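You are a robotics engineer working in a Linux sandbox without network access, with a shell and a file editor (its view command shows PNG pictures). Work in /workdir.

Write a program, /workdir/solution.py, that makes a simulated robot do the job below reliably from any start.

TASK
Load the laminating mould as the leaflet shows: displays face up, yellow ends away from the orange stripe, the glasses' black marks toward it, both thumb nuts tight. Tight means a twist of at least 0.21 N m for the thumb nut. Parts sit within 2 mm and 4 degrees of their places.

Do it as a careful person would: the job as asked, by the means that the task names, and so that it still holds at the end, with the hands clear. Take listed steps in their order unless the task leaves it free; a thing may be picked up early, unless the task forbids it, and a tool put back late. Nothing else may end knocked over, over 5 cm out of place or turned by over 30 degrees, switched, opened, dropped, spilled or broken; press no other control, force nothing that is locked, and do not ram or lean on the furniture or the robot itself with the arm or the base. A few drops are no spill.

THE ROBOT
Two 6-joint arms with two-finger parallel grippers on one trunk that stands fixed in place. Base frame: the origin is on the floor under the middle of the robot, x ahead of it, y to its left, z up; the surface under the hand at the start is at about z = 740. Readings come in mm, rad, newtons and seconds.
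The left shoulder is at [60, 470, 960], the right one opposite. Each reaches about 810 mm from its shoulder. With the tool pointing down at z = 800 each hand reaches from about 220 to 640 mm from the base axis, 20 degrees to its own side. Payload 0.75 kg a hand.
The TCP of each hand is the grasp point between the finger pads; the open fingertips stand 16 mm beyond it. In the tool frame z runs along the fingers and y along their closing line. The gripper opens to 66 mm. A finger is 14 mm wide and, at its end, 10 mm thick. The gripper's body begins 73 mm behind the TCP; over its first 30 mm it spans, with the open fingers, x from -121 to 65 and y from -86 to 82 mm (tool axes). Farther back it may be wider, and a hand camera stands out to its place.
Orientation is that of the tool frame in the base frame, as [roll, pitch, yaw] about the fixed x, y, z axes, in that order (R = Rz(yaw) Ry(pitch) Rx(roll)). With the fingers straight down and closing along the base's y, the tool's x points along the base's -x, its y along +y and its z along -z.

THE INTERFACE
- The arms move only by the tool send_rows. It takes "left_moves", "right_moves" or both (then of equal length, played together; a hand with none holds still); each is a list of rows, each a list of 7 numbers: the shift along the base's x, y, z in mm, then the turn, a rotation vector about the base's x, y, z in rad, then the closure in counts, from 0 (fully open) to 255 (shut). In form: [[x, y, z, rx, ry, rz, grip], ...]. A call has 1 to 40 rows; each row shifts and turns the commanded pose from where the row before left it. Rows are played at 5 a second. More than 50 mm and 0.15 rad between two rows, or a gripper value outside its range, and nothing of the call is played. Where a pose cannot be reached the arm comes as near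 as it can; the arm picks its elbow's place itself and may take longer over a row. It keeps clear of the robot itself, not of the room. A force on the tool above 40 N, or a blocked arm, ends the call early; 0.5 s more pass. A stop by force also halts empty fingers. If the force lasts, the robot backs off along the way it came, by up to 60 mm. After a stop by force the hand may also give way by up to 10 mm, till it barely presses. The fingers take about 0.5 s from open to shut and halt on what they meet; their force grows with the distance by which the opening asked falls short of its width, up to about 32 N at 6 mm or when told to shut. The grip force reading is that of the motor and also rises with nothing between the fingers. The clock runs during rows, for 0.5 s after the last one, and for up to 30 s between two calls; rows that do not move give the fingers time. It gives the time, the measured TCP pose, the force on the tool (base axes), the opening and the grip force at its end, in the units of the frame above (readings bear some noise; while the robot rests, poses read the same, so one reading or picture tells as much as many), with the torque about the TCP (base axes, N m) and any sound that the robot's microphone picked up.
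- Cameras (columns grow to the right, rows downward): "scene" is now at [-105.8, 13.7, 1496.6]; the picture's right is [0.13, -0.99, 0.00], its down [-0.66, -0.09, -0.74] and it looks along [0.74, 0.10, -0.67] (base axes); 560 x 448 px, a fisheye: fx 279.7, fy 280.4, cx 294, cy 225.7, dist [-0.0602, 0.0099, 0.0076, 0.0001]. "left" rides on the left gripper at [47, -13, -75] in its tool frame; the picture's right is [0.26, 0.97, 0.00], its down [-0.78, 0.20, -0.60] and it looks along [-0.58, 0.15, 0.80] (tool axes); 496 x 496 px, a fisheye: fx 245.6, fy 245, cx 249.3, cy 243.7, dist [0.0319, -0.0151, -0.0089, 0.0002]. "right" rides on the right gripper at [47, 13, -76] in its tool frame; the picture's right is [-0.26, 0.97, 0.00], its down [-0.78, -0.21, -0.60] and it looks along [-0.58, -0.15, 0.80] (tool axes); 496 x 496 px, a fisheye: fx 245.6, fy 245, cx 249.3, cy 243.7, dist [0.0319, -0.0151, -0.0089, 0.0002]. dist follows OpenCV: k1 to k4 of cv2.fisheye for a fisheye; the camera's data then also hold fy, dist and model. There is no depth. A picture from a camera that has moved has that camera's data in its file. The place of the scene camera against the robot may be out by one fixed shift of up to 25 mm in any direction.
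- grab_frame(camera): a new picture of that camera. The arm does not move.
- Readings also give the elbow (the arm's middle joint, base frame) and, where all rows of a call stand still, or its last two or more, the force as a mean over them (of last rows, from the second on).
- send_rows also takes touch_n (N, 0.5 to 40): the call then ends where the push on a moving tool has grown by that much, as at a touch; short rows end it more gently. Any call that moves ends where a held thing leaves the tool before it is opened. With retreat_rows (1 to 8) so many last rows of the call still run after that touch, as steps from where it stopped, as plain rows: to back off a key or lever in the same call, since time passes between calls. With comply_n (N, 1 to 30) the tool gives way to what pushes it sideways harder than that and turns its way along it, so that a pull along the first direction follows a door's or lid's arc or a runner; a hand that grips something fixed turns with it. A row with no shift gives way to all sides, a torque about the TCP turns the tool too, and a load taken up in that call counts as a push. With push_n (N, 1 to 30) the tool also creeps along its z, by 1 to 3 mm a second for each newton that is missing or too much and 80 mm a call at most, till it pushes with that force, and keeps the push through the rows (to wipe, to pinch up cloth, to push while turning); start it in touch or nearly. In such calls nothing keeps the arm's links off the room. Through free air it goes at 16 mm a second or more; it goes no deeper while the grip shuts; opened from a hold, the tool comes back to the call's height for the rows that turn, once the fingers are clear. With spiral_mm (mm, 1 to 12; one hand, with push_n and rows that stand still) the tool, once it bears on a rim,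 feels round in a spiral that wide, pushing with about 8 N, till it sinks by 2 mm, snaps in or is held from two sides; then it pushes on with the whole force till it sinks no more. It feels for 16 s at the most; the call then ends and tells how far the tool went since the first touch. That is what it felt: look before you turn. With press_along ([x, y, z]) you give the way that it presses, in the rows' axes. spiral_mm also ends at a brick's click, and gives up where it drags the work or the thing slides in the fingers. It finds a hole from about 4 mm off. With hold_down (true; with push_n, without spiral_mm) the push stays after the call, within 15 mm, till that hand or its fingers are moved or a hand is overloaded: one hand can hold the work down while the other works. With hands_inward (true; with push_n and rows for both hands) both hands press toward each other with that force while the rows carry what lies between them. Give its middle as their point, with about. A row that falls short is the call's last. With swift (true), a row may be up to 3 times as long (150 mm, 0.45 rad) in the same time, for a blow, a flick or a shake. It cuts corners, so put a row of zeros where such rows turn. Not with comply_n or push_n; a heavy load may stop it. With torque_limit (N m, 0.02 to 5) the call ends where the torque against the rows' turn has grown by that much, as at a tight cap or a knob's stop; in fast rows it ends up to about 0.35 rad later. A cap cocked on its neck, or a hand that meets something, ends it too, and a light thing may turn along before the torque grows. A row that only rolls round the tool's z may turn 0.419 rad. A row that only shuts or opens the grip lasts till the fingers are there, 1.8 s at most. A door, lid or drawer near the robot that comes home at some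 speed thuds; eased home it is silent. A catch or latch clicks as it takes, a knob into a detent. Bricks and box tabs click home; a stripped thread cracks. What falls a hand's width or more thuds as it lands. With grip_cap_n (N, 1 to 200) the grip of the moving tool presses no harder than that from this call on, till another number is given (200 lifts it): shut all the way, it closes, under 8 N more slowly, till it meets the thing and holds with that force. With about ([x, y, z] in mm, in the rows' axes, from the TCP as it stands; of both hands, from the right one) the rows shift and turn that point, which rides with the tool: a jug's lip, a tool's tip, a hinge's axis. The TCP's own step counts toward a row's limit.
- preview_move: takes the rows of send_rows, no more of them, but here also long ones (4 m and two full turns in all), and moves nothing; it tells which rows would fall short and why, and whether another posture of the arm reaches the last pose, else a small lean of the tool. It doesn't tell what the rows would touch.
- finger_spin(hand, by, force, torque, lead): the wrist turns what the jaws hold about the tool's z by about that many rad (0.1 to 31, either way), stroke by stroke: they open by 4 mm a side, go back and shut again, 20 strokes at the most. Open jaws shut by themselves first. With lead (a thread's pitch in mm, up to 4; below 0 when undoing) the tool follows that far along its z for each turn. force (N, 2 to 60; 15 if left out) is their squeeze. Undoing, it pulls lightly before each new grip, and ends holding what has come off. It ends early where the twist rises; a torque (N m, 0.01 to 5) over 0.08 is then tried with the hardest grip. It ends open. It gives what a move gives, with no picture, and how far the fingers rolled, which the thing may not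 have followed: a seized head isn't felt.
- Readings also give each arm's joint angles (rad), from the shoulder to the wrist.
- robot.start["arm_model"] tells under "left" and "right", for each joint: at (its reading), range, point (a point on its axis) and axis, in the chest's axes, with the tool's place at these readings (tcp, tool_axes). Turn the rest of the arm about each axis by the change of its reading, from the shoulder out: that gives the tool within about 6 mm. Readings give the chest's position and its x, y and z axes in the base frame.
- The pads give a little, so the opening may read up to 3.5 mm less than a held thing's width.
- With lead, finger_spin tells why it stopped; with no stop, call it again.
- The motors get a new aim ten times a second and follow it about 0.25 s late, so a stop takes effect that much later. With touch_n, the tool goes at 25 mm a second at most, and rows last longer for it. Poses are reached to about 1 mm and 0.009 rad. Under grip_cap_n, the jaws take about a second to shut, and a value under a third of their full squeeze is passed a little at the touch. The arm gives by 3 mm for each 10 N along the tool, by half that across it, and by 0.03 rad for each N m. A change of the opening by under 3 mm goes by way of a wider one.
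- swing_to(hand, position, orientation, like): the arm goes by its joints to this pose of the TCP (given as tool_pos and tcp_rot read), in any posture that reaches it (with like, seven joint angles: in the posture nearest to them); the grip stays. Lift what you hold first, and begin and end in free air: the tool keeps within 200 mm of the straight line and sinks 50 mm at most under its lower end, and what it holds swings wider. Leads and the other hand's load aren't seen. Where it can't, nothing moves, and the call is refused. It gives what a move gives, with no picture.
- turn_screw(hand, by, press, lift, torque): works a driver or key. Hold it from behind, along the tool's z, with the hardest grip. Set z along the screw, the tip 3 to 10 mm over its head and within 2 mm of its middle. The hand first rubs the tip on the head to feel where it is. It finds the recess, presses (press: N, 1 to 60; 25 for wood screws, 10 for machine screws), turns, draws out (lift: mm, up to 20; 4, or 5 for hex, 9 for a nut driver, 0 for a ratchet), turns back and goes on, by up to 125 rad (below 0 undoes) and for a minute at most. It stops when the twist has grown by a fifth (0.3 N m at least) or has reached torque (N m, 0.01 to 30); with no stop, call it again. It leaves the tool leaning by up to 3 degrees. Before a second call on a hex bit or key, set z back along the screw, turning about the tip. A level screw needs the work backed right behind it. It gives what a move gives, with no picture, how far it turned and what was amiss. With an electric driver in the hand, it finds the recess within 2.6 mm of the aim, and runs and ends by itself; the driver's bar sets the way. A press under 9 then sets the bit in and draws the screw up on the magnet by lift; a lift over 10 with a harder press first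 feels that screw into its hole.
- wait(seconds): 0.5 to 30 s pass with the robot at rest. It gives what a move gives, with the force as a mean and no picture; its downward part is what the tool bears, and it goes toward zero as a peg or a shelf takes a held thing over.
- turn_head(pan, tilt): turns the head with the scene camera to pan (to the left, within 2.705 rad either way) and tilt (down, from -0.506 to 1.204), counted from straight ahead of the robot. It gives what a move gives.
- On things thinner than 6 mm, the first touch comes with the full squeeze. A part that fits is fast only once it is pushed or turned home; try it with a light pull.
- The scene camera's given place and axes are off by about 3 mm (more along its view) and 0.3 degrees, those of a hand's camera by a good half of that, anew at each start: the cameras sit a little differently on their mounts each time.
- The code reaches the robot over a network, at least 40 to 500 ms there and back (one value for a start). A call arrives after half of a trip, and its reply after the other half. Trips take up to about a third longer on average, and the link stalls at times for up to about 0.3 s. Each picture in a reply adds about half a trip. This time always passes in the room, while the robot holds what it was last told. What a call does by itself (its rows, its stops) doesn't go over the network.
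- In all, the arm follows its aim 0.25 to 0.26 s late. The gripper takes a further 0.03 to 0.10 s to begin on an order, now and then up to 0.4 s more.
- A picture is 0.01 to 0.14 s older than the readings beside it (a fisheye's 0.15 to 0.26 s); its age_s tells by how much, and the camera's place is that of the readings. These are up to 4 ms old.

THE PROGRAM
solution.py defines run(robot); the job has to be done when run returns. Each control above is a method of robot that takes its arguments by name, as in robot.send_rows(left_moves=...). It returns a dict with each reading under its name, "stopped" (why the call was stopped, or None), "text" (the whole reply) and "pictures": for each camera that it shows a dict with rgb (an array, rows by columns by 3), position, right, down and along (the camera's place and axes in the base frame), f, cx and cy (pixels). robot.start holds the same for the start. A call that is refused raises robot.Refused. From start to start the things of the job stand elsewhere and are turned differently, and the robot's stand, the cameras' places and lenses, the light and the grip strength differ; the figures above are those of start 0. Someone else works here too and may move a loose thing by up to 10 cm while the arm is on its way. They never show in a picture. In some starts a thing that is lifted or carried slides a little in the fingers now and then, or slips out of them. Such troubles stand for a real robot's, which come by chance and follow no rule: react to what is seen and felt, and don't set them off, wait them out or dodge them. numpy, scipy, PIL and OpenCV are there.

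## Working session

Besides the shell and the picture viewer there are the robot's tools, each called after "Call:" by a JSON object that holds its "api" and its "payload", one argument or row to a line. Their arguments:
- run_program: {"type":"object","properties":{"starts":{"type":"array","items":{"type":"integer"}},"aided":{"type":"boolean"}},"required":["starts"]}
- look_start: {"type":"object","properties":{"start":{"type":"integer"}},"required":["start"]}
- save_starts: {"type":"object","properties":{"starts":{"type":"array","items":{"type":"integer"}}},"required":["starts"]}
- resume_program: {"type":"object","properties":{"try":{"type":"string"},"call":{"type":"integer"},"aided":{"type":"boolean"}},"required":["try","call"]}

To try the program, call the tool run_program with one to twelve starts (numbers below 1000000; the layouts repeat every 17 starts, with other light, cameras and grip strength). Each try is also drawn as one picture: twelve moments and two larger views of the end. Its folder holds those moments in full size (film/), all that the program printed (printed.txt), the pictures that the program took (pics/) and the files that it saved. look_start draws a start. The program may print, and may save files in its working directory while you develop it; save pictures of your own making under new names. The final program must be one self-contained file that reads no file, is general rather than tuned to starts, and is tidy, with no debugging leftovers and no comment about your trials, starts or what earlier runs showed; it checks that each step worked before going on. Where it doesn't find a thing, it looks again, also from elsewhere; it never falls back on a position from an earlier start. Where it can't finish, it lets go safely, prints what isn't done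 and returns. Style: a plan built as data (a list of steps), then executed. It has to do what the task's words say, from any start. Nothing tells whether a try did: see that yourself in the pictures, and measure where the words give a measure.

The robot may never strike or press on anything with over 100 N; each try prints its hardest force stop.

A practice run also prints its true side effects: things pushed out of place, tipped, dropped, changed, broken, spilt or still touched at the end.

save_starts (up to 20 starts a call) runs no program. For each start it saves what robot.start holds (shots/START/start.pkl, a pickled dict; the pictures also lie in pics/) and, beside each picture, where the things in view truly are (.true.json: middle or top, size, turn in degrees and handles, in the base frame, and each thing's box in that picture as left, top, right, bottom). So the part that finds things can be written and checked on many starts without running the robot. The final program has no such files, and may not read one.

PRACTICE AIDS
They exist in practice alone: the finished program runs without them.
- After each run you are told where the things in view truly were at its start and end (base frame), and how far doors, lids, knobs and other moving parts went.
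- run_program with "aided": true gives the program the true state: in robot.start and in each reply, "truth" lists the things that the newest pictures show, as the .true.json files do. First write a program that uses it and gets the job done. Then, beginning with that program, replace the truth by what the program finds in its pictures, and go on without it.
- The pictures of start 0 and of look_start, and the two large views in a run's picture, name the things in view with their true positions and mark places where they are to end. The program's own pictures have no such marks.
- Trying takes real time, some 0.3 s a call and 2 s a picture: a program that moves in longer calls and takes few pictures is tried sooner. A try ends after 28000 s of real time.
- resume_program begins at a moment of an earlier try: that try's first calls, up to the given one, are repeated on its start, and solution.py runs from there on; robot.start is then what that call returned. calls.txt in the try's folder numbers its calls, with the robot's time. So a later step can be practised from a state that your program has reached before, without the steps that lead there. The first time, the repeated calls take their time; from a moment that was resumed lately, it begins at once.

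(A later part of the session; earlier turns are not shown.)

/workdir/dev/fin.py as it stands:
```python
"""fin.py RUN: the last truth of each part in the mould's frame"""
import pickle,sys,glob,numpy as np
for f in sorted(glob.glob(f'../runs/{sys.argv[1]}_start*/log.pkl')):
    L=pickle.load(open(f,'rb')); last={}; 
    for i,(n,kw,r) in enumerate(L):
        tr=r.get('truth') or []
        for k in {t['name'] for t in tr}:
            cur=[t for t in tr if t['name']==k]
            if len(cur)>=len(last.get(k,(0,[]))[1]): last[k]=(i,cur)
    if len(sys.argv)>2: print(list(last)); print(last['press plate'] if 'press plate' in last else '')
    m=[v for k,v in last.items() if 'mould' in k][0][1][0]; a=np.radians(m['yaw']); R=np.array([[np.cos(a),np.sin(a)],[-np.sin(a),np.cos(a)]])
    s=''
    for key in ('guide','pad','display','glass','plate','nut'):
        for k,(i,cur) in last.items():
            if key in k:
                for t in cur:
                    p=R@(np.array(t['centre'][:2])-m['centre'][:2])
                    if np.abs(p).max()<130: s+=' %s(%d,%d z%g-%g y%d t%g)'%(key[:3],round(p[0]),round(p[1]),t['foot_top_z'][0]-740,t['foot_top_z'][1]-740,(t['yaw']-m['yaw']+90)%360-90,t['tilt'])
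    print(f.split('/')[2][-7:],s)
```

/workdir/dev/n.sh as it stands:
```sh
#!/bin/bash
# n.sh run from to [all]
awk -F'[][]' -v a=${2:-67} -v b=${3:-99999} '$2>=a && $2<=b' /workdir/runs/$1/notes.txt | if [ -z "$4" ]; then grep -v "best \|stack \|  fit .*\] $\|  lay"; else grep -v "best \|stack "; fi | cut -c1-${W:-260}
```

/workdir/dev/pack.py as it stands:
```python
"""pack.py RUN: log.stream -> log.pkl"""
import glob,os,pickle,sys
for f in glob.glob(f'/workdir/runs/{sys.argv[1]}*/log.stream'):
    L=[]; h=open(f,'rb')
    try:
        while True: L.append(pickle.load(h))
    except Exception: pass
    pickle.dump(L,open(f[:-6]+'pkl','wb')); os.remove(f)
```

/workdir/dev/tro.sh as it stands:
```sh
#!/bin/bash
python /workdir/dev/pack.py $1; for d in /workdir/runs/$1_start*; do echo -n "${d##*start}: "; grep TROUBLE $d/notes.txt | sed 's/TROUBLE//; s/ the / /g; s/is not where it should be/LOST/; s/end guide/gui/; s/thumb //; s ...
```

Call:
{"api": "run_program", "payload": {
  "starts": [72,73,74,75,76,77,78,79,80,82],
  "aided": true
}}

```text
start 72: the program ran to its end; ended at 2305 s after 739 calls; force stops 0; side effects: none; picture: runs/028_start72/film.png
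truly, at the start (base frame, mm): laminating mould middle [364.0, 34.0, 766.0], turned -86.0 degrees; end guide middle [326.0, -245.0, 751.0], turned 162.0 degrees; end guide middle [442.0, -170.0, 751.0], turned 74.0 degrees; end guide middle [405.0, -305.0, 751.0], turned 179.0 degrees; end guide middle [520.0, -191.0, 751.0], turned 100.0 degrees; silicone pad middle [513.0, 130.0, 753.0], turned 6.0 degrees; silicone pad middle [640.0, 289.0, 749.0], turned 23.0 degrees; bare display middle [566.0, 238.0, 752.0], turned 64.0 degrees; bare display middle [593.0, 58.0, 752.0], turned 143.0 degrees; cover glass middle [617.0, 267.0, 756.0], turned 43.0 degrees; cover glass middle [585.0, -21.0, 753.0], turned 65.0 degrees; press plate middle [341.0, 335.0, 759.0], turned -94.0 degrees; thumb nut middle [629.0, -264.0, 748.0], turned 134.0 degrees; thumb nut middle [608.0, -153.0, 748.0], turned -178.0 degrees; sheet rest middle [555.0, 173.0, 745.0], turned -93.0 degrees
truly, at the end (base frame, mm): laminating mould middle [364.0, 34.0, 766.0], turned -86.0 degrees; end guide middle [424.0, 86.0, 765.0], turned -86.0 degrees; end guide middle [297.0, 77.0, 765.0], turned 94.0 degrees; end guide middle [303.0, -18.0, 765.0], turned 94.0 degrees; end guide middle [430.0, -10.0, 765.0], turned -86.0 degrees; press plate middle [363.0, 35.0, 790.0], turned -86.0 degrees; thumb nut middle [356.0, 138.0, 789.0], turned 56.0 degrees; thumb nut middle [371.0, -70.0, 789.0], turned 79.0 degrees; battery cell middle [345.0, -470.0, 743.0], turned -90.0 degrees; earpiece middle [425.0, -470.0, 743.0], turned -96.0 degrees; battery cell middle [345.0, -405.0, 743.0], turned -84.0 degrees; main board middle [435.0, -405.0, 743.0], turned -90.0 degrees; front camera middle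 [505.0, -470.0, 743.0], turned -90.0 degrees; wide camera middle [505.0, -415.0, 744.0], turned -90.0 degrees; parts rest middle [585.0, -600.0, 745.0], turned -90.0 degrees; zoom camera middle [505.0, -365.0, 744.0], turned -90.0 degrees

start 73: the program ran to its end; ended at 1690 s after 620 calls; force stops 0; side effects: none; picture: runs/028_start73/film.png
truly, at the start (base frame, mm): laminating mould middle [374.0, -105.0, 766.0], turned -99.0 degrees; end guide middle [332.0, -345.0, 751.0], turned -169.0 degrees; end guide middle [322.0, -416.0, 751.0], turned -3.0 degrees; end guide middle [464.0, -419.0, 751.0], turned 93.0 degrees; end guide middle [492.0, -323.0, 751.0], turned 149.0 degrees; silicone pad middle [595.0, 247.0, 752.0], turned -83.0 degrees; silicone pad middle [605.0, 161.0, 752.0], turned -95.0 degrees; bare display middle [605.0, -216.0, 752.0], turned 79.0 degrees; bare display middle [562.0, -97.0, 754.0], turned -179.0 degrees; cover glass middle [625.0, -156.0, 755.0], turned 35.0 degrees; cover glass middle [627.0, -115.0, 752.0], turned 55.0 degrees; press plate middle [423.0, 167.0, 759.0], turned -94.0 degrees; thumb nut middle [316.0, -285.0, 748.0], turned 136.0 degrees; thumb nut middle [619.0, -320.0, 748.0], turned -135.0 degrees; zoom camera middle [505.0, -465.0, 744.0], turned -90.0 degrees; main board middle [435.0, -505.0, 743.0], turned -90.0 degrees
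truly, at the end (base frame, mm): laminating mould middle [373.0, -105.0, 766.0], turned -99.0 degrees; end guide middle [303.0, -142.0, 765.0], turned 80.0 degrees; end guide middle [318.0, -47.0, 765.0], turned 81.0 degrees; end guide middle [428.0, -163.0, 765.0], turned -99.0 degrees; bare display middle [365.0, -153.0, 769.0], turned -100.0 degrees; cover glass middle [366.0, -153.0, 771.0], turned -100.0 degrees; press plate middle [373.0, -105.0, 790.0], turned -99.0 degrees; thumb nut middle [356.0, -208.0, 789.0], turned -97.0 degrees; thumb nut middle [390.0, -2.0, 790.0], turned 19.0 degrees; battery cell middle [345.0, -570.0, 743.0], turned -90.0 degrees; battery cell middle [345.0, -505.0, 743.0], turned -84.0 degrees; earpiece middle [425.0, -570.0, 743.0], turned -96.0 degrees; main board middle [435.0, -505.0, 743.0], turned -90.0 degrees; copper shield lid middle [585.0, -642.0, 753.0], turned -90.0 degrees; parts rest middle [585.0, -700.0, 745.0], turned -90.0 degrees

start 74: the program ran to its end; ended at 1836 s after 608 calls; force stops 0; side effects: none; picture: runs/028_start74/film.png
truly, at the start (base frame, mm): laminating mould middle [361.0, -8.0, 766.0], turned -90.0 degrees; end guide middle [298.0, -225.0, 751.0], turned -55.0 degrees; end guide middle [396.0, -185.0, 751.0], turned 171.0 degrees; end guide middle [415.0, -303.0, 751.0], turned -118.0 degrees; end guide middle [307.0, -341.0, 751.0], turned -43.0 degrees; silicone pad middle [621.0, 365.0, 750.0], turned 119.0 degrees; silicone pad middle [591.0, 70.0, 753.0], turned 60.0 degrees; bare display middle [663.0, 138.0, 741.0], turned -164.0 degrees; bare display middle [574.0, -8.0, 752.0], turned -139.0 degrees; cover glass middle [555.0, 157.0, 752.0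], turned -86.0 degrees; cover glass middle [652.0, -72.0, 743.0], turned 9.0 degrees; press plate middle [409.0, 281.0, 759.0], turned -88.0 degrees; thumb nut middle [541.0, -365.0, 748.0], turned -166.0 degrees; thumb nut middle [524.0, -238.0, 748.0], turned 104.0 degrees; sheet rest middle [563.0, 100.0, 745.0], turned -90.0 degrees; battery cell middle [345.0, -455.0, 743.0], turned -84.0 degrees
truly, at the end (base frame, mm): laminating mould middle [361.0, -8.0, 766.0], turned -89.0 degrees; end guide middle [298.0, -57.0, 765.0], turned 90.0 degrees; end guide middle [424.0, 41.0, 765.0], turned -89.0 degrees; end guide middle [425.0, -55.0, 765.0], turned -89.0 degrees; end guide middle [297.0, 40.0, 765.0], turned 91.0 degrees; press plate middle [362.0, -8.0, 790.0], turned -90.0 degrees; thumb nut middle [362.0, -112.0, 789.0], turned 49.0 degrees; thumb nut middle [360.0, 96.0, 789.0], turned -71.0 degrees; battery cell middle [345.0, -520.0, 743.0], turned -90.0 degrees; battery cell middle [345.0, -455.0, 743.0], turned -84.0 degrees; earpiece middle [425.0, -520.0, 743.0], turned -96.0 degrees; main board middle [435.0, -455.0, 743.0], turned -90.0 degrees; zoom camera middle [505.0, -415.0, 744.0], turned -90.0 degrees; parts rest middle [585.0, -650.0, 745.0], turned -90.0 degrees

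start 75: the program ran to its end; ended at 1728 s after 601 calls; force stops 0; side effects: none; picture: runs/028_start75/film.png
truly, at the start (base frame, mm): laminating mould middle [390.0, 7.0, 766.0], turned -91.0 degrees; end guide middle [293.0, -204.0, 751.0], turned -85.0 degrees; end guide middle [702.0, -166.0, 751.0], turned -172.0 degrees; end guide middle [474.0, -275.0, 751.0], turned 1.0 degrees; end guide middle [368.0, -305.0, 751.0], turned 111.0 degrees; silicone pad middle [568.0, 398.0, 749.0], turned 124.0 degrees; silicone pad middle [592.0, 298.0, 753.0], turned -169.0 degrees; bare display middle [667.0, 109.0, 741.0], turned 179.0 degrees; bare display middle [564.0, 9.0, 754.0], turned -21.0 degrees; cover glass middle [547.0, 283.0, 754.0], turned -134.0 degrees; cover glass middle [544.0, -39.0, 752.0], turned 0.0 degrees; press plate middle [342.0, 270.0, 759.0], turned -84.0 degrees; thumb nut middle [590.0, -235.0, 748.0], turned -46.0 degrees; thumb nut middle [528.0, -223.0, 748.0], turned -90.0 degrees; sheet rest middle [552.0, 127.0, 745.0], turned -90.0 degrees; battery cell middle [345.0, -405.0, 743.0], turned -84.0 degrees
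truly, at the end (base frame, mm): laminating mould middle [390.0, 7.0, 766.0], turned -91.0 degrees; end guide middle [326.0, -41.0, 765.0], turned 90.0 degrees; end guide middle [454.0, 54.0, 765.0], turned -91.0 degrees; end guide middle [453.0, -42.0, 765.0], turned -91.0 degrees; end guide middle [327.0, 55.0, 765.0], turned 90.0 degrees; press plate middle [390.0, 7.0, 790.0], turned -91.0 degrees; thumb nut middle [391.0, 111.0, 789.0], turned 142.0 degrees; thumb nut middle [389.0, -97.0, 789.0], turned 64.0 degrees; battery cell middle [345.0, -470.0, 743.0], turned -90.0 degrees; earpiece middle [425.0, -470.0, 743.0], turned -96.0 degrees; battery cell middle [345.0, -405.0, 743.0], turned -84.0 degrees; main board middle [435.0, -405.0, 743.0], turned -90.0 degrees; wide camera middle [505.0, -415.0, 744.0], turned -90.0 degrees; parts rest middle [585.0, -600.0, 745.0], turned -90.0 degrees; zoom camera middle [505.0, -365.0, 744.0], turned -90.0 degrees

start 76: the program ran to its end; ended at 1285 s after 375 calls; force stops 0; side effects: none; picture: runs/028_start76/film.png
truly, at the start (base frame, mm): laminating mould middle [364.0, -91.0, 766.0], turned -87.0 degrees; end guide middle [635.0, -284.0, 751.0], turned 168.0 degrees; end guide middle [408.0, -378.0, 751.0], turned -141.0 degrees; end guide middle [444.0, -287.0, 751.0], turned -87.0 degrees; end guide middle [738.0, -338.0, 751.0], turned 15.0 degrees; silicone pad middle [617.0, 314.0, 749.0], turned -95.0 degrees; silicone pad middle [590.0, 220.0, 752.0], turned 101.0 degrees; bare display middle [668.0, 122.0, 741.0], turned 12.0 degrees; bare display middle [609.0, -127.0, 749.0], turned 117.0 degrees; cover glass middle [520.0, 172.0, 752.0], turned 121.0 degrees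; cover glass middle [543.0, 57.0, 752.0], turned 93.0 degrees; press plate middle [356.0, 222.0, 759.0], turned 84.0 degrees; thumb nut middle [517.0, -276.0, 748.0], turned 90.0 degrees; thumb nut middle [378.0, -282.0, 748.0], turned 67.0 degrees; zoom camera middle [505.0, -465.0, 744.0], turned -90.0 degrees; battery cell middle [345.0, -505.0, 743.0], turned -84.0 degrees
truly, at the end (base frame, mm): laminating mould middle [364.0, -91.0, 766.0], turned -87.0 degrees; end guide middle [424.0, -40.0, 765.0], turned -87.0 degrees; end guide middle [303.0, -142.0, 765.0], turned 93.0 degrees; end guide middle [429.0, -136.0, 765.0], turned -87.0 degrees; end guide middle [831.0, -307.0, 751.0], turned 16.0 degrees; silicone pad middle [617.0, 314.0, 749.0], turned -95.0 degrees; silicone pad middle [590.0, 220.0, 752.0], turned 101.0 degrees; bare display middle [668.0, 122.0, 741.0], turned 12.0 degrees; bare display middle [609.0, -127.0, 749.0], turned 117.0 degrees; cover glass middle [520.0, 172.0, 752.0], turned 121.0 degrees; cover glass middle [543.0, 57.0, 752.0], turned 93.0 degrees; press plate middle [356.0, 222.0, 759.0], turned 84.0 degrees; thumb nut middle [517.0, -276.0, 748.0], turned 90.0 degrees; thumb nut middle [378.0, -282.0, 748.0], turned 67.0 degrees; battery cell middle [345.0, -570.0, 743.0], turned -90.0 degrees; battery cell middle [345.0, -505.0, 743.0], turned -84.0 degrees
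Stopped: no hand gets at the end guide. Not done: set the end guides on their pins, arms inward; lay a pad in each bay; lay the displays on the pads, yellow ends away from the stripe; lay the glasses on the displays, black marks toward the stripe; set the press plate over the studs; set a thumb nut on each stud; tighten both thumb nuts

start 77: the program ran to its end; ended at 2416 s after 689 calls; force stops 0; side effects: none; picture: runs/028_start77/film.png
truly, at the start (base frame, mm): laminating mould middle [330.0, 25.0, 766.0], turned -90.0 degrees; end guide middle [356.0, -130.0, 751.0], turned -167.0 degrees; end guide middle [614.0, -266.0, 751.0], turned -65.0 degrees; end guide middle [332.0, -204.0, 751.0], turned -34.0 degrees; end guide middle [488.0, -180.0, 751.0], turned -103.0 degrees; silicone pad middle [587.0, 439.0, 744.0], turned -142.0 degrees; silicone pad middle [588.0, 271.0, 751.0], turned -126.0 degrees; bare display middle [499.0, -49.0, 754.0], turned 75.0 degrees; bare display middle [571.0, -7.0, 752.0], turned -124.0 degrees; cover glass middle [521.0, -61.0, 752.0], turned -122.0 degrees; cover glass middle [519.0, 30.0, 754.0], turned 99.0 degrees; press plate middle [331.0, 316.0, 759.0], turned -81.0 degrees; thumb nut middle [627.0, -115.0, 748.0], turned 129.0 degrees; thumb nut middle [398.0, -309.0, 748.0], turned 85.0 degrees; sheet rest middle [522.0, 148.0, 745.0], turned -92.0 degrees; zoom camera middle [455.0, -365.0, 744.0], turned -90.0 degrees
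truly, at the end (base frame, mm): laminating mould middle [328.0, 26.0, 766.0], turned -89.0 degrees; end guide middle [264.0, 73.0, 765.0], turned 91.0 degrees; end guide middle [392.0, 74.0, 765.0], turned -89.0 degrees; end guide middle [265.0, -23.0, 765.0], turned 90.0 degrees; end guide middle [392.0, -22.0, 765.0], turned -89.0 degrees; press plate middle [328.0, 26.0, 791.0], turned -89.0 degrees; thumb nut middle [327.0, 130.0, 790.0], turned -32.0 degrees; thumb nut middle [329.0, -78.0, 789.0], turned 53.0 degrees; battery cell middle [295.0, -470.0, 743.0], turned -90.0 degrees; earpiece middle [375.0, -470.0, 743.0], turned -96.0 degrees; battery cell middle [295.0, -405.0, 743.0], turned -84.0 degrees; main board middle [385.0, -405.0, 743.0], turned -90.0 degrees; front camera middle [455.0, -470.0, 743.0], turned -90.0 degrees; wide camera middle [455.0, -415.0, 744.0], turned -90.0 degrees; parts rest middle [535.0, -600.0, 745.0], turned -90.0 degrees; zoom camera middle [455.0, -365.0, 744.0], turned -90.0 degrees

start 78: the program ran to its end; ended at 1551 s after 549 calls; force stops 0; side effects: none; picture: runs/028_start78/film.png
truly, at the start (base frame, mm): laminating mould middle [357.0, 35.0, 766.0], turned -87.0 degrees; end guide middle [317.0, -313.0, 751.0], turned 102.0 degrees; end guide middle [351.0, -174.0, 751.0], turned 96.0 degrees; end guide middle [520.0, -137.0, 751.0], turned -179.0 degrees; end guide middle [516.0, -297.0, 751.0], turned 121.0 degrees; silicone pad middle [545.0, 394.0, 753.0], turned -95.0 degrees; silicone pad middle [612.0, 291.0, 750.0], turned 76.0 degrees; bare display middle [591.0, 6.0, 749.0], turned -33.0 degrees; bare display middle [593.0, 164.0, 751.0], turned 119.0 degrees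; cover glass middle [637.0, 261.0, 741.0], turned -174.0 degrees; cover glass middle [597.0, 137.0, 749.0], turned -106.0 degrees; press plate middle [356.0, 308.0, 759.0], turned 90.0 degrees; thumb nut middle [614.0, -208.0, 748.0], turned 105.0 degrees; thumb nut middle [446.0, -250.0, 748.0], turned 121.0 degrees; sheet rest middle [533.0, 170.0, 745.0], turned -93.0 degrees
truly, at the end (base frame, mm): laminating mould middle [356.0, 35.0, 766.0], turned -87.0 degrees; end guide middle [295.0, -17.0, 765.0], turned 93.0 degrees; end guide middle [290.0, 79.0, 765.0], turned 93.0 degrees; end guide middle [417.0, 86.0, 765.0], turned -87.0 degrees; end guide middle [422.0, -10.0, 765.0], turned -87.0 degrees; silicone pad middle [358.0, -14.0, 766.0], turned 93.0 degrees; press plate middle [357.0, 35.0, 790.0], turned 93.0 degrees; thumb nut middle [350.0, 138.0, 789.0], turned 4.0 degrees; thumb nut middle [362.0, -69.0, 789.0], turned -61.0 degrees; battery cell middle [345.0, -470.0, 743.0], turned -90.0 degrees; earpiece middle [425.0, -470.0, 743.0], turned -96.0 degrees; battery cell middle [345.0, -405.0, 743.0], turned -84.0 degrees; main board middle [435.0, -405.0, 743.0], turned -90.0 degrees; front camera middle [505.0, -470.0, 743.0], turned -90.0 degrees; wide camera middle [505.0, -415.0, 744.0], turned -90.0 degrees; parts rest middle [585.0, -600.0, 745.0], turned -90.0 degrees

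start 79: the program ran to its end; ended at 1374 s after 441 calls; force stops 0; side effects: none; picture: runs/028_start79/film.png
truly, at the start (base frame, mm): laminating mould middle [366.0, 38.0, 766.0], turned -90.0 degrees; end guide middle [628.0, -338.0, 751.0], turned -59.0 degrees; end guide middle [492.0, -168.0, 751.0], turned 108.0 degrees; end guide middle [397.0, -281.0, 751.0], turned 117.0 degrees; end guide middle [301.0, -270.0, 751.0], turned -1.0 degrees; silicone pad middle [648.0, 418.0, 748.0], turned -92.0 degrees; silicone pad middle [618.0, 283.0, 752.0], turned 101.0 degrees; bare display middle [580.0, -46.0, 752.0], turned -4.0 degrees; bare display middle [515.0, 151.0, 752.0], turned -174.0 degrees; cover glass middle [646.0, 224.0, 750.0], turned 92.0 degrees; cover glass middle [610.0, 36.0, 751.0], turned 97.0 degrees; press plate middle [395.0, 299.0, 759.0], turned -88.0 degrees; thumb nut middle [683.0, -178.0, 748.0], turned -105.0 degrees; thumb nut middle [329.0, -162.0, 748.0], turned -158.0 degrees; battery cell middle [345.0, -405.0, 743.0], turned -84.0 degrees
truly, at the end (base frame, mm): laminating mould middle [366.0, 38.0, 766.0], turned -90.0 degrees; end guide middle [302.0, 86.0, 765.0], turned 90.0 degrees; end guide middle [430.0, -10.0, 765.0], turned -90.0 degrees; end guide middle [429.0, 87.0, 765.0], turned -90.0 degrees; end guide middle [303.0, -11.0, 765.0], turned 90.0 degrees; silicone pad middle [366.0, -10.0, 766.0], turned 91.0 degrees; cover glass middle [365.0, 86.0, 771.0], turned -90.0 degrees; press plate middle [367.0, 37.0, 790.0], turned -90.0 degrees; thumb nut middle [367.0, -66.0, 797.0], turned -157.0 degrees; battery cell middle [345.0, -470.0, 743.0], turned -90.0 degrees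; earpiece middle [425.0, -470.0, 743.0], turned -96.0 degrees; battery cell middle [345.0, -405.0, 743.0], turned -84.0 degrees; main board middle [435.0, -405.0, 743.0], turned -90.0 degrees; wide camera middle [505.0, -415.0, 744.0], turned -90.0 degrees; parts rest middle [585.0, -600.0, 745.0], turned -90.0 degrees; zoom camera middle [505.0, -365.0, 744.0], turned -90.0 degrees
Stopped: no hand gets at the thumb nut. Not done: set a thumb nut on each stud; tighten both thumb nuts

start 80: the program ran to its end; ended at 1697 s after 596 calls; force stops 0; side effects: none; picture: runs/028_start80/film.png
truly, at the start (base frame, mm): laminating mould middle [365.0, 31.0, 766.0], turned -91.0 degrees; end guide middle [314.0, -183.0, 751.0], turned -179.0 degrees; end guide middle [408.0, -301.0, 751.0], turned -50.0 degrees; end guide middle [410.0, -184.0, 751.0], turned 82.0 degrees; end guide middle [541.0, -284.0, 751.0], turned 127.0 degrees; silicone pad middle [554.0, 403.0, 750.0], turned 79.0 degrees; silicone pad middle [631.0, 293.0, 751.0], turned 80.0 degrees; bare display middle [516.0, 220.0, 750.0], turned 70.0 degrees; bare display middle [625.0, 67.0, 752.0], turned 49.0 degrees; cover glass middle [585.0, 60.0, 754.0], turned -7.0 degrees; cover glass middle [657.0, -89.0, 743.0], turned -176.0 degrees; press plate middle [335.0, 326.0, 759.0], turned -104.0 degrees; thumb nut middle [672.0, -256.0, 748.0], turned -114.0 degrees; thumb nut middle [493.0, -206.0, 748.0], turned -158.0 degrees; zoom camera middle [505.0, -365.0, 744.0], turned -90.0 degrees; sheet rest middle [575.0, 149.0, 745.0], turned -89.0 degrees
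truly, at the end (base frame, mm): laminating mould middle [365.0, 31.0, 766.0], turned -91.0 degrees; end guide middle [302.0, -17.0, 765.0], turned 90.0 degrees; end guide middle [302.0, 79.0, 765.0], turned 89.0 degrees; end guide middle [428.0, -18.0, 765.0], turned -91.0 degrees; end guide middle [429.0, 78.0, 765.0], turned -91.0 degrees; press plate middle [366.0, 30.0, 790.0], turned -91.0 degrees; thumb nut middle [366.0, 135.0, 789.0], turned -44.0 degrees; thumb nut middle [364.0, -73.0, 789.0], turned -174.0 degrees; battery cell middle [345.0, -470.0, 743.0], turned -90.0 degrees; earpiece middle [425.0, -470.0, 743.0], turned -96.0 degrees; battery cell middle [345.0, -405.0, 743.0], turned -84.0 degrees; main board middle [435.0, -405.0, 743.0], turned -90.0 degrees; wide camera middle [505.0, -415.0, 744.0], turned -90.0 degrees; parts rest middle [585.0, -600.0, 745.0], turned -90.0 degrees; zoom camera middle [505.0, -365.0, 744.0], turned -90.0 degrees

start 82: the program ran to its end; ended at 1893 s after 652 calls; force stops 0; side effects: none; picture: runs/028_start82/film.png
truly, at the start (base frame, mm): laminating mould middle [369.0, -74.0, 766.0], turned -90.0 degrees; end guide middle [310.0, -410.0, 751.0], turned -123.0 degrees; end guide middle [432.0, -388.0, 751.0], turned -61.0 degrees; end guide middle [463.0, -290.0, 751.0], turned 28.0 degrees; end guide middle [581.0, -288.0, 751.0], turned -8.0 degrees; silicone pad middle [534.0, 256.0, 753.0], turned -85.0 degrees; silicone pad middle [626.0, 196.0, 749.0], turned 153.0 degrees; bare display middle [632.0, 63.0, 749.0], turned -100.0 degrees; bare display middle [573.0, -78.0, 753.0], turned 29.0 degrees; cover glass middle [636.0, -401.0, 741.0], turned -155.0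 degrees; cover glass middle [570.0, -142.0, 752.0], turned 30.0 degrees; press plate middle [353.0, 203.0, 759.0], turned -89.0 degrees; thumb nut middle [717.0, -263.0, 748.0], turned -143.0 degrees; thumb nut middle [367.0, -287.0, 748.0], turned -49.0 degrees; zoom camera middle [505.0, -465.0, 744.0], turned -90.0 degrees; main board middle [435.0, -505.0, 743.0], turned -90.0 degrees
truly, at the end (base frame, mm): laminating mould middle [368.0, -74.0, 766.0], turned -90.0 degrees; end guide middle [304.0, -122.0, 765.0], turned 90.0 degrees; end guide middle [304.0, -25.0, 765.0], turned 90.0 degrees; end guide middle [431.0, -122.0, 765.0], turned -89.0 degrees; end guide middle [432.0, -26.0, 765.0], turned -90.0 degrees; press plate middle [367.0, -75.0, 790.0], turned 90.0 degrees; thumb nut middle [368.0, 30.0, 789.0], turned -126.0 degrees; thumb nut middle [368.0, -178.0, 789.0], turned 150.0 degrees; battery cell middle [345.0, -570.0, 743.0], turned -90.0 degrees; battery cell middle [345.0, -505.0, 743.0], turned -84.0 degrees; main board middle [435.0, -505.0, 743.0], turned -90.0 degrees; copper shield lid middle [585.0, -642.0, 753.0], turned -90.0 degrees; parts rest middle [585.0, -700.0, 745.0], turned -90.0 degrees
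```

```bash
cd /workdir/dev; ./tro.sh 028; python fin.py 028 | sed 's/ t0//g; s/ y0//g; s/z14-36//g; s/z24-28//g; s/z28-30//g; s/z30-31//g' | cut -c1-330; W=130 ./n.sh 028_start76 60 400 | grep -E "MOVE|TROUB|on top" | tail -28 | head -14;  W=130 ./n.sh 028_start79 330 500 | grep -E "MOVE|TROUB|on top|way up" | head -20
```

```text
72: 2x[215] pad LOST;3x[306] display LOST;2x[447] miss glass;

73: [212] pad unseated;[261] glass LOST;

74: [189] display LOST;[332] glass LOST;

75: 
76: [137] gui LOST;[183] one gui is not to be found;[241] gui LOST;[298] one gui is not to be found;7x[355] no hand gets at gui;

77: [72] gui LOST;[227] pad unseated;[258] display LOST;2x[321] miss glass;[447] glass LOST;

78: [96] gui LOST;[282] glass LOST;

79: [182] pad unseated;2x[204] no hand gets at glass;[267] glass LOST;[392] nut LOST;10x[412] no hand gets at nut;

80: 
82: 2x[187] pad LOST;3x[321] glass LOST;

start72  gui(-48,63 ) gui(-48,-64  y180) gui(48,-64  y180) gui(48,63 ) pad(-47,-1 ) pad(48,0 ) dis(-47,0 ) dis(48,0 ) gla(-47,-1 ) gla(48,0 ) pla(-1,-1 z31-69) nut(-104,-1 z41-57 y142) nut(104,0 z41-57 y165)
start73  gui(47,-63  y179) gui(-49,-63  y180) gui(49,63 ) gui(-47,63  y-1) pad(48,0  y180) pad(-49,0  y-1) dis(49,0  y-1) dis(-48,0  y-1) gla(49,1 z30-32 y-1) gla(-48,1 z30-32) pla(0,0 z31-70) nut(104,-1 z41-57 y2) nut(-104,1 z42-58 y118)
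start74  gui(48,-64  y179) gui(-48,64 ) gui(48,63 ) gui(-49,-63  y180) pad(-48,1 ) pad(48,-1  y180) dis(48,0  y-1) dis(-48,0  y-1) gla(-49,0 ) gla(48,0 ) pla(0,1 z31-69 y-1) nut(104,-1 z41-57 y138) nut(-104,1 z41-57 y18)
start75  gui(49,-63  y181) gui(-48,63 ) gui(48,64 ) gui(-47,-64  y181) pad(-48,-1  y181) pad(48,1  y1) dis(-48,0  y1) dis(48,1 ) gla(-47,0 ) gla(48,1 ) pla(0,0 z31-69) nut(-104,-1 z41-57 y233) nut(104,1 z41-57 y155)
start76  gui(-48,63 ) gui(48,-64  y180) gui(48,63 )
start77  gui(-48,-63  y180) gui(-47,65 ) gui(48,-64  y179) gui(49,63 ) pad(-48,0 ) pad(48,-1 ) dis(49,0 ) dis(-47,1 ) gla(49,0 z30-32) gla(-48,1 z30-32) pla(0,0 z31-70) nut(-104,1 z42-58 y57) nut(104,-1 z41-57 y142)
start78  gui(49,-64  y180) gui(-47,-64  y180) gui(-48,64 ) gui(48,64 ) pad(-48,0 ) pad(49,-1  y180) dis(48,0 ) dis(-48,1 ) gla(-48,1 ) gla(49,0 ) pla(0,1 z31-69 y180) nut(-103,-1 z41-57 y91) nut(104,1 z41-57 y26)
start79  gui(-48,-64  y180) gui(48,64 ) gui(-49,63 ) gui(49,-63  y180) pad(-48,-1  y180) pad(48,0  y181) dis(48,1  y1) dis(-48,0 ) gla(-48,-1 ) gla(48,1  y1) pla(1,1 z31-69) nut(104,1 z49-65 y-67)
start80  gui(49,-62  y181) gui(-47,-64  y180) gui(48,64 ) gui(-48,63 ) pad(-48,0  y1) pad(48,1  y181) dis(48,1  y1) dis(-48,0 ) gla(-48,0 ) gla(49,1 ) pla(1,1 z31-69) nut(-104,-1 z41-57 y47) nut(104,1 z41-57 y-83)
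start82  gui(48,-64  y180) gui(-49,-64  y180) gui(48,63  y1) gui(-48,64 ) pad(-48,0 ) pad(48,-1 ) dis(-48,0 ) dis(48,-1 ) gla(-48,-1 ) gla(48,-1 ) pla(1,-1 z31-69 y180) nut(-104,0 z41-57 y-36) nut(104,0 z41-57 y240)
[183] on top [0.51 0.37 0.42 0.   0.52] [ 304.37 -144.01  771.58]
[183] TROUBLE one end guide is not to be found
[188] on top [0.34 0.36 0.35 0.   0.38] [378.71 -60.94 768.59]
[194] on top [0.33 0.32 0.37 0.33 0.38] [264.7  -61.93 750.54]
[231] on top [0.41 0.3  0.36 0.   0.54] [434.97 -40.02 766.04]
[238] MOVE None
[241] TROUBLE the end guide is not where it should be
[245] on top [0.36 0.33 0.35 0.   0.45] [422.77 -42.64 758.65]
[254] on top [0.   0.32 0.4  0.44 0.44] [ 315.32 -139.82  774.95]
[291] on top [0.58 0.25 0.43 0.33 0.36] [ 733.18 -123.44  756.88]
[298] TROUBLE one end guide is not to be found
[302] on top [0.46 0.3  0.37 0.   0.39] [ 296.48 -143.81  783.11]
[308] on top [0.32 0.32 0.35 0.31 0.4 ] [266.92 -91.56 734.29]
[345] on top [0.41 0.27 0.45 0.56 0.57] [ 436.23 -132.64  760.26]
[330] MOVE gla(569,387,12.3)L* 0.2/0.5 p0,0,0 =(366,85,29)
[336] MOVE gla(573,387,26.9)LH 0.0/0.2 p0,0,0 =(366,85,29)
[345] MOVE pla(394,297,-0.1)L 0.0/0.2 p0,0,17 =(366,37,30)
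[347] MOVE pla(394,297,-0.1)L* 0.0/0.2 p0,0,17 =(366,37,30)
[355] MOVE pla(391,299,31.0)LH 0.0/0.2 p0,1,14 =(366,37,30)
[363] MOVE nut(327,-162,0.1)R 0.0/0.1 p0,0,6 =(366,-66,48)
[366] MOVE nut(327,-163,0.1)R* 0.0/0.1 p0,0,6 =(366,-66,48)
[374] MOVE nut(327,-161,24.4)RH 0.0/0.1 l0.03 r-0.02 p0,0,5 =(366,-66,48)
[382] MOVE nut(682,-179,0.2)R 0.8/3.1 l-0.60 p5,0,9 >(356,1,41)
[384] MOVE nut(682,-179,0.2)R* 0.9/3.3 l-0.60 p5,2,9 >(403,114,41)
[386] MOVE nut(682,-179,0.2)R 1.4/3.7 l-0.60 p5,0,9 >(346,92,41)
[392] TROUBLE the thumb nut is not where it should be
[396] on top [0.14 0.29 0.14] [ 743.04 -184.77  739.01]
[402] on top [0.6  0.35 0.45] [ 751.85 -185.43  740.03]
[409] way up 0:0.69 1:0.25 2:0.45
[409] MOVE None
[412] TROUBLE no hand gets at the thumb nut
[412] MOVE None
[415] TROUBLE no hand gets at the thumb nut
[415] MOVE None
```

```bash
cd /workdir/dev; cat ../src/40_linkage.py ../src/32_fingers.py; sed -n 1,225p ../src/50_arm.py
```

```text
# ---------------------------------------------------------------- the arms' geometry

class Linkage:
    """Waist, shoulder, elbow and a wrist whose three axes meet. Works on arrays of postures."""

    def __init__(self, model, chest):
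        self.used = [i for i, (low, high) in enumerate(model["range"]) if high > low]
        self.low, self.high = np.array(model["range"])[self.used].T
        _, shoulder, elbow, _, wrist, _ = np.array(model["point"])[self.used]
        self.shoulder = shoulder + chest
        self.upper, self.fore, self.hand = norm(elbow - shoulder), norm(wrist - elbow), norm(model["tcp"] - wrist)
        self.signs = np.where([1, 0, 0, 1, 0, 1], -np.sign(model["axis"][0][2]), 1)
        q = self.angles(model["at"])
        heading = rot((0, 0, q[0])) @ (elbow - shoulder)
        self.crook = np.arctan2(heading[0], heading[2]) - q[1]

    def angles(self, readings):
        """The readings, counted alike for both arms."""
        return np.array(readings)[self.used] * self.signs

    def chain(self, q):
        """The tool's pose, and a point on each joint's axis with that axis."""
        q = np.moveaxis(q, -1, 0)
        waist = turns(2, -q[0])
        fore = waist @ turns(1, q[1] + q[2])
        rolled = fore @ turns(2, -q[3])
        R = rolled @ turns(1, q[4]) @ turns(2, -q[5])
        elbow = self.shoulder + self.upper * (waist @ turns(1, q[1] + self.crook))[..., 2]
        wrist = elbow + self.fore * fore[..., 2]
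        shoulder = np.broadcast_to(self.shoulder, wrist.shape)
        points = np.stack([shoulder, shoulder, elbow, wrist, wrist, wrist], -2)
        axes = np.stack([-waist[..., 2], waist[..., 1], waist[..., 1], -fore[..., 2], rolled[..., 1], -R[..., 2]], -2)
        return poses(R, wrist + self.hand * R[..., 2]), points, axes

    def tool(self, q):
        return self.chain(q)[0]

    def jacobian(self, q):
        """How the tool is nudged, in its own frame, by each joint."""
        T, points, axes = self.chain(q)
        return np.r_[T[:3, :3].T @ np.cross(axes, T[:3, 3] - points).T, T[:3, :3].T @ axes.T]

    def weight(self, q):
        """Roughly the torque (N m) of the arm's own weight on each joint."""
        T, points, axes = self.chain(q)
        shoulder, elbow, wrist = points[..., 1, :], points[..., 2, :], points[..., 3, :]
        masses = ((2, (shoulder + elbow) / 2, 0.8), (3, (elbow + wrist) / 2, 0.7), (6, wrist + 90 * T[..., :3, 2], 0.8))
        torque = np.zeros(np.shape(q))
        for joints, centre, kg in masses:
            moment = np.cross(centre[..., None, :] - points, [0, 0, -0.00981 * kg])
            torque[..., :joints] += (moment * axes).sum(-1)[..., :joints]
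        return torque

    def solve(self, T):
        """Joint angles for tool poses, with the elbow up and the wrist bent down."""
        d = T[..., :3, 3] - self.hand * T[..., :3, 2] - self.shoulder
        span = norm(d)
        bend = np.arccos(np.clip((span ** 2 - self.upper ** 2 - self.fore ** 2) / (2 * self.upper * self.fore), -1, 1))
        lift = np.arctan2(self.fore * np.sin(bend), self.upper + self.fore * np.cos(bend))
        upper = np.arctan2(norm(d[..., :2]), d[..., 2]) - lift
        waist = -np.arctan2(d[..., 1], d[..., 0])
        W = np.swapaxes(turns(2, -waist) @ turns(1, upper + bend), -1, -2) @ T[..., :3, :3]
        return np.stack([waist, upper - self.crook, bend + self.crook, -np.arctan2(W[..., 1, 2], W[..., 0, 2]),
                         np.arccos(np.clip(W[..., 2, 2], -1, 1)), -np.arctan2(W[..., 2, 1], -W[..., 2, 0])], -1)

    def room(self, q):
        """How far (rad) a posture stays from the joints' ends, the straight elbow and the straight wrist."""
        low = np.maximum(self.low + 0.03, [-2, -2, self.crook + 0.15, -2.2, 0.2, -4])
        high = np.minimum(self.high - [0.03, 0.012, 0.3, 0.03, 0.05, 0.03], [2, 4, 4, 2.2, 4, 4])
        return np.minimum(q - low, high - q).min(-1)

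# ---------------------------------------------------------------- the gripper

# One finger in the tool frame, y counted outward from its half of the opening.
TIP_FRONT, TIP_BACK = np.array([9.3, 0.5, 18.1]), np.array([-0.7, 0.1, 17.0])
ROOT_BACK, RIDGE_FRONT = np.array([-26.2, 7.1, -53.6]), np.array([17.4, 20.8, -24.8])
FINGER_PARTS = [
    np.array([TIP_FRONT, TIP_BACK, TIP_FRONT + [0, 1, 0], TIP_BACK + [0, 1.5, 0], RIDGE_FRONT, ROOT_BACK,
              [18, 4, -25], [19, 26, -34], [19, 5, -54], [19, 28, -54], [-25, 28, -54], [-25, 7, -58]]),
    np.array([[19 + 10.5 * np.cos(a), y, -47 + 10.5 * np.sin(a)] for a in np.arange(12) * np.pi / 6 for y in (6, 28)]),
    np.array(list(itertools.product((-20, 19.5), (6.5, 31), (-73, -52))), float),
]


def on_finger(points, side, gap):
    return points * [1, side, 1] + [0, side * gap / 2, 0]


def mask_gripper(view, eye, gap):
    """Takes the gripper out of a hand camera's picture; eye is the camera's pose in the tool frame."""
    covered = np.zeros_like(view.clear)
    for part in FINGER_PARTS:
        pairs = np.array(list(itertools.combinations(part, 2)))
        for side in (1, -1):
            cloud = pairs[:, :1] + np.linspace(0, 1, 7)[:, None] * (pairs[:, 1:] - pairs[:, :1])
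            pixels = view.project(apply(inv(eye), on_finger(cloud.reshape(-1, 3), side, gap)))
            cv2.fillConvexPoly(covered, cv2.convexHull(np.rint(pixels).astype(np.int32)), 1)
    a = np.linspace(0.5, 1.5, 40) * np.pi
    rail = view.project(np.c_[np.cos(a), np.sin(a), np.full(40, 0.05)] @ eye[:3, :3])
    cv2.fillPoly(covered, [np.rint(np.r_[rail, rail[::-1] + [0, 900]]).astype(np.int32)], 1)
    view.clear[cv2.dilate(covered, np.ones((9, 9), np.uint8)) > 0] = 0


def finger_lines(gap):
    """The sharp edges of both fingers, as a shape in the tool frame."""
    marks = []
    for side in (1, -1):
        for a, b, t0, t1 in ((TIP_FRONT, TIP_BACK, 0.2, 0.8), (TIP_BACK, ROOT_BACK, 0.03, 0.9), (TIP_FRONT, RIDGE_FRONT, 0.05, 0.75)):
            ends = on_finger(np.array([a + t0 * (b - a), a + t1 * (b - a)]), side, gap)
            facing = unit(np.array([47, 0, -75]) - ends[0])
            marks.append((*ends, facing, facing, False, ANY))
    return Shape([Solid(rect(-1, 1, -1, 1), -300, -299, edges="")], marks, step=1.0)


# ---------------------------------------------------------------- driving an arm

class Servo:
    """Learns how far the command has to lead the joints, for their sag and their friction."""

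    def __init__(self, linkage, q):
        self.linkage = linkage
        self.sag = -np.array([0, 3.2, 3.0, 12.0, 10.0, 0]) / 1000
        self.band = np.array([5.3, 12.5, 6.2, 2.6, 2.3, 5.3]) / 1000
        self.aim = self.command(q, 0)
        self.cov = np.diag(np.r_[np.zeros(6), 0.3 * self.sag, 0.2 * self.band + 0.0005] ** 2)
        self.doubt(4.0)

    def doubt(self, mm):
        self.cov[:6, :6] += spread(mm, mm / 7)

    def command(self, q, ways):
        """The pose to ask for, so that the joints get to q, each moving its way (-1, 0 or 1)."""
        c = np.clip(q + self.sag * self.linkage.weight(q) + self.band * ways, self.linkage.low, self.linkage.high - 0.004)
        return self.linkage.tool(c)

    def learn(self, aim, q, ways):
        """Compares the joints with the command that led them there."""
        weight, c = self.linkage.weight(q), self.linkage.solve(aim)
        axes = np.eye(6)
        axes[:3, :3] = aim[:3, :3].T
        joints = np.linalg.solve(self.linkage.jacobian(c), axes)
        H = np.c_[-joints, np.diag(weight), np.diag(ways)]
        miss = c - q - self.sag * weight - self.band * ways
        noise = np.diag(np.where(ways == 0, self.band + 0.001, 0.0013) ** 2) + joints @ spread(0.6, 0.14) @ joints.T
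        if miss @ np.linalg.solve(H @ self.cov @ H.T + noise, miss) > 20:
            self.doubt(3.0)
        gain = self.cov @ H.T @ np.linalg.inv(H @ self.cov @ H.T + noise)
        self.cov -= gain @ H @ self.cov
        d = gain @ miss
        self.aim = pose(self.aim[:3, :3] @ rot(d[3:6]), self.aim[:3, 3] + d[:3])
        self.sag, self.band = self.sag + d[6:12], np.maximum(self.band + d[12:], 0.001)


class Arm:
    """One arm with its hand and camera. Poses are true ones, postures are readings."""

    PLAY = np.diag((np.array([0.8, 0.8, 1.0, 1.5, 1.5, 1.5]) / 1000) ** 2)

    def __init__(self, robot, hand, belief):
        self.robot, self.hand, self.belief = robot, hand, belief
        start = robot.start
        self.linkage = Linkage(start["arm_model"][hand], np.round(np.array(start["chest position"]), -1))
        self.read(start)
        self.servo = Servo(self.linkage, self.q)
        self.grip, self.load, self.hold = 0, None, None
        side = np.sign(self.linkage.shoulder[1])
        self.parked = self.linkage.solve(pose(rot((0, 0, 0.5 * side)) @ DOWN, self.linkage.shoulder + [210, 130 * side, 60]))
        self.lens = View(start["pictures"][hand])
        self.eye = self.mount = inv(self.linkage.tool(self.q)) @ self.lens.T
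        # The errors: each joint's offset, its play just now, its give under the arm's weight; the camera's mount.
        self.error = np.zeros((3, 6))
        deviations = np.r_[[0.02, 0.02, 0.02, 0.04, 0.04, 0.04], np.zeros(6), [0, 0.001, 0.001, 0.01, 0.01, 0], [1.8, 1.8, 2.5], [0.005] * 3]
        belief.enrol(self, np.diag(deviations ** 2))
        belief.reset(self.slot[6:12], self.PLAY)
        self.find_fingers(self.lens)
        mask_gripper(self.lens, self.eye, OPEN)

    def correct(self, d):
        self.error += d[:18].reshape(3, 6)
        self.eye = self.eye @ nudge(d[18:])

    def read(self, reply):
        self.q = self.linkage.angles(reply[self.hand + "_joint angles"])
        self.gap = reply[self.hand + "_finger_gap"]
        self.twist = reply[self.hand + "_moment"] @ self.linkage.tool(self.q)[:3, 2]
        self.reply = reply

    def bias(self, q):
        return self.error[0] + self.error[2] * self.linkage.weight(q)

    def pose_at(self, q):
        return self.linkage.tool(q + self.bias(q))

    def solve(self, T):
        q = self.linkage.solve(T)
        return q - self.bias(q)

    def frame(self, earlier=None):
        """The tool's frame now, or in an earlier posture."""
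        q, play = (self.q, 1) if earlier is None or earlier is self.q else (earlier, 0)
        q = q + self.bias(q) + play * self.error[1]
        J, joints = np.zeros((6, len(self.belief.cov))), self.linkage.jacobian(q)
        J[:, self.slot[:18]] = np.c_[joints, play * joints, joints * self.linkage.weight(q)]
        return self.linkage.tool(q), J

    def camera(self, earlier=None):
        return self.belief.step(self.frame(earlier), self.eye, self.slot[18:])

    @property
    def T(self):
        return self.frame()[0]

    def load_points(self):
        """The outside of what the hand holds, in the tool frame."""
        return apply(self.load.local, np.r_[skin(self.load.shape), self.load.shape.corners]) if self.load else None

    def find_fingers(self, view):
        """Learns how the camera sits on the hand from the fingers in its picture."""
        T, _, cov = self.belief.relative(self.camera, self.frame)
        found = fit(view, finger_lines(self.gap), T, cov + spread(0.3, 0.3))
        if found and found.share > 0.3:
            self.belief.learn(self.camera, self.frame, found.T, found.info, spread(0.3, 0.3))

    def picture(self):
        """A picture of the hand's camera, taken once the arm has come to rest."""
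        for _ in range(3):
            view = View(self.robot.grab_frame(camera=self.hand)["pictures"][self.hand], functools.partial(self.camera, self.q))
            if norm(between(self.linkage.tool(self.q) @ self.mount, view.T)[:3]) < 9:
                break
            self.take(self.robot.wait(seconds=0.5))
        mask_gripper(view, self.eye, self.gap)
        return view

    def send(self, aims, grips, **options):
        """Plays commanded poses. Tells whether all of them were played."""
        rows = []
        for aim, grip in zip(aims, grips):
            step = np.r_[aim[:3, 3] - self.servo.aim[:3, 3], rotvec(aim[:3, :3] @ self.servo.aim[:3, :3].T)]
            parts = int(max(norm(step[:3]) / 49, norm(step[3:]) / 0.148)) + 1
            rows += [[*(step / parts).tolist(), int(grip)]] * parts
            self.servo.aim, self.grip = aim, grip
        for first in range(0, len(rows), 40):
            self.take(self.robot.send_rows(**{self.hand + "_moves": rows[first:first + 40]}, **options))
            if self.reply["stopped"] or "out of reach" in self.reply["text"]:
                self.lose_aim()
                if self.load and "left the tool" in self.reply["text"]:
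                    raise Lost(self.load)
                return False
        return True

    def take(self, reply):
        before = self.q
        self.read(reply)
        moved = np.flatnonzero(np.abs(self.q - before) > 0.002)
        self.error[1, moved] = 0
        self.belief.reset(self.slot[6 + moved], self.PLAY[np.ix_(moved, moved)])
        self.servo.doubt(min(1.0, 0.1 + 1.5 * np.abs(self.q - before).max()))

    def lose_aim(self):
        self.servo.aim = self.linkage.tool(self.q)
        self.servo.doubt(6.0)

    def follow(self, path, pace, free=True):
        """Moves through the postures, at pace mm a row at the most and gently at both ends."""
        path = np.vstack([self.q, path])
        tools = self.linkage.tool(path)
        steps = np.maximum(norm(np.diff(tools[:, :3, 3], axis=0)), 330 * norm(np.diff(tools[:, :3, :3], axis=0)).max(1))
        run = np.r_[0, np.cumsum(steps + 1e-6)]
        marks, stride = [0.0], 0.0
        while marks[-1] < run[-1]:
            stride = min(pace, 2.2 * stride + 6, 0.6 * (run[-1] - marks[-1]) + 1.5)
            marks.append(marks[-1] + stride)
        path = np.array([np.interp(marks, run, joint) for joint in path.T]).T
        recent = path[1:] - path[np.maximum(np.arange(len(path) - 1) - 2, 0)]
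        ahead = path[np.minimum(np.arange(1, len(path)) + 2, len(path) - 1)] - path[:-1]
        ways = np.where(np.abs(ahead) > 0.004, np.sign(ahead), np.sign(recent) * (np.abs(recent) > 0.0012))
        aims = list(self.servo.command(path[1:], ways))
        lead = aims[-1]
        aims += [lead, self.servo.command(path[-1], 0)] if free else [lead]
        before = self.q
        played = self.send(aims, [self.grip] * len(aims))
        if played and free:
            self.servo.learn(lead, self.q, ways[-1] * (np.abs(self.q - before) > 0.001))
        return played

    def line(self, T):
        """Postures along the straight way to a pose."""
        start = self.pose_at(self.q)
        d = between(start, T)
        count = int(max(norm(d[:3]) / 5, norm(d[3:]) / 0.03)) + 1
        return self.solve(np.array([start @ nudge(d * (k + 1) / count) for k in range(count)]))

    def settle(self, T, within=1.0, tries=2):
        """Brings the tool to a pose close by. Gives how far off it stays (mm; height and turn count less)."""
        for attempt in range(tries + 1):
            off = np.hypot(norm((self.T - T)[:3, 3] * [1, 1, 0.25]), 40 * norm(between(self.T, T)[3:]))
            if off < within or attempt == tries:
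                return off
            self.follow(self.line(T) - self.error[1], 12)

    def roll(self, angle, step, lead, **options):
        """Turns the hand about its axis, step rad a row, and advances by lead mm for each turn. Tells whether it got there."""
        angles = np.linspace(0, angle, int(angle / step) + 2)[1:]
        aims = [self.servo.aim @ flat(0, 0, lead * a / (2 * np.pi), a) for a in angles]
        return self.send(aims, [self.grip] * len(aims), **options)

    def stay(self, rows, **options):
        """Lets the robot move the tool by feel, after which its aim is no longer known."""
        self.send([self.servo.aim] * rows, [self.grip] * rows, **options)
        self.lose_aim()

    def jaws(self, gap, rows=2, **options):
        grip = round(255 * (1 - np.clip(gap / OPEN, 0, 1)))
        self.send([self.servo.aim] * rows, [grip] * rows, **options)


class Head:
    """The scene camera, whose place is out by one shift."""

    def __init__(self, robot, belief):
        self.robot, self.belief, self.error = robot, belief, np.zeros(6)
        belief.enrol(self, spread(13, 0.3))

    def correct(self, d):
        self.error += d

    def camera(self, T):
        J = np.zeros((6, len(self.belief.cov)))
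        J[:, self.slot] = np.eye(6)
        J[:3, self.slot[:3]] = T[:3, :3].T
        return shift(*self.error[:3]) @ T @ pose(rot(self.error[3:])), J

    def picture(self, pan, tilt):
        self.robot.turn_head(pan=pan, tilt=tilt)
        self.robot.wait(seconds=0.5)
        view = View(self.robot.grab_frame(camera="scene")["pictures"]["scene"])
        view.camera = functools.partial(self.camera, view.T)
        return view
```

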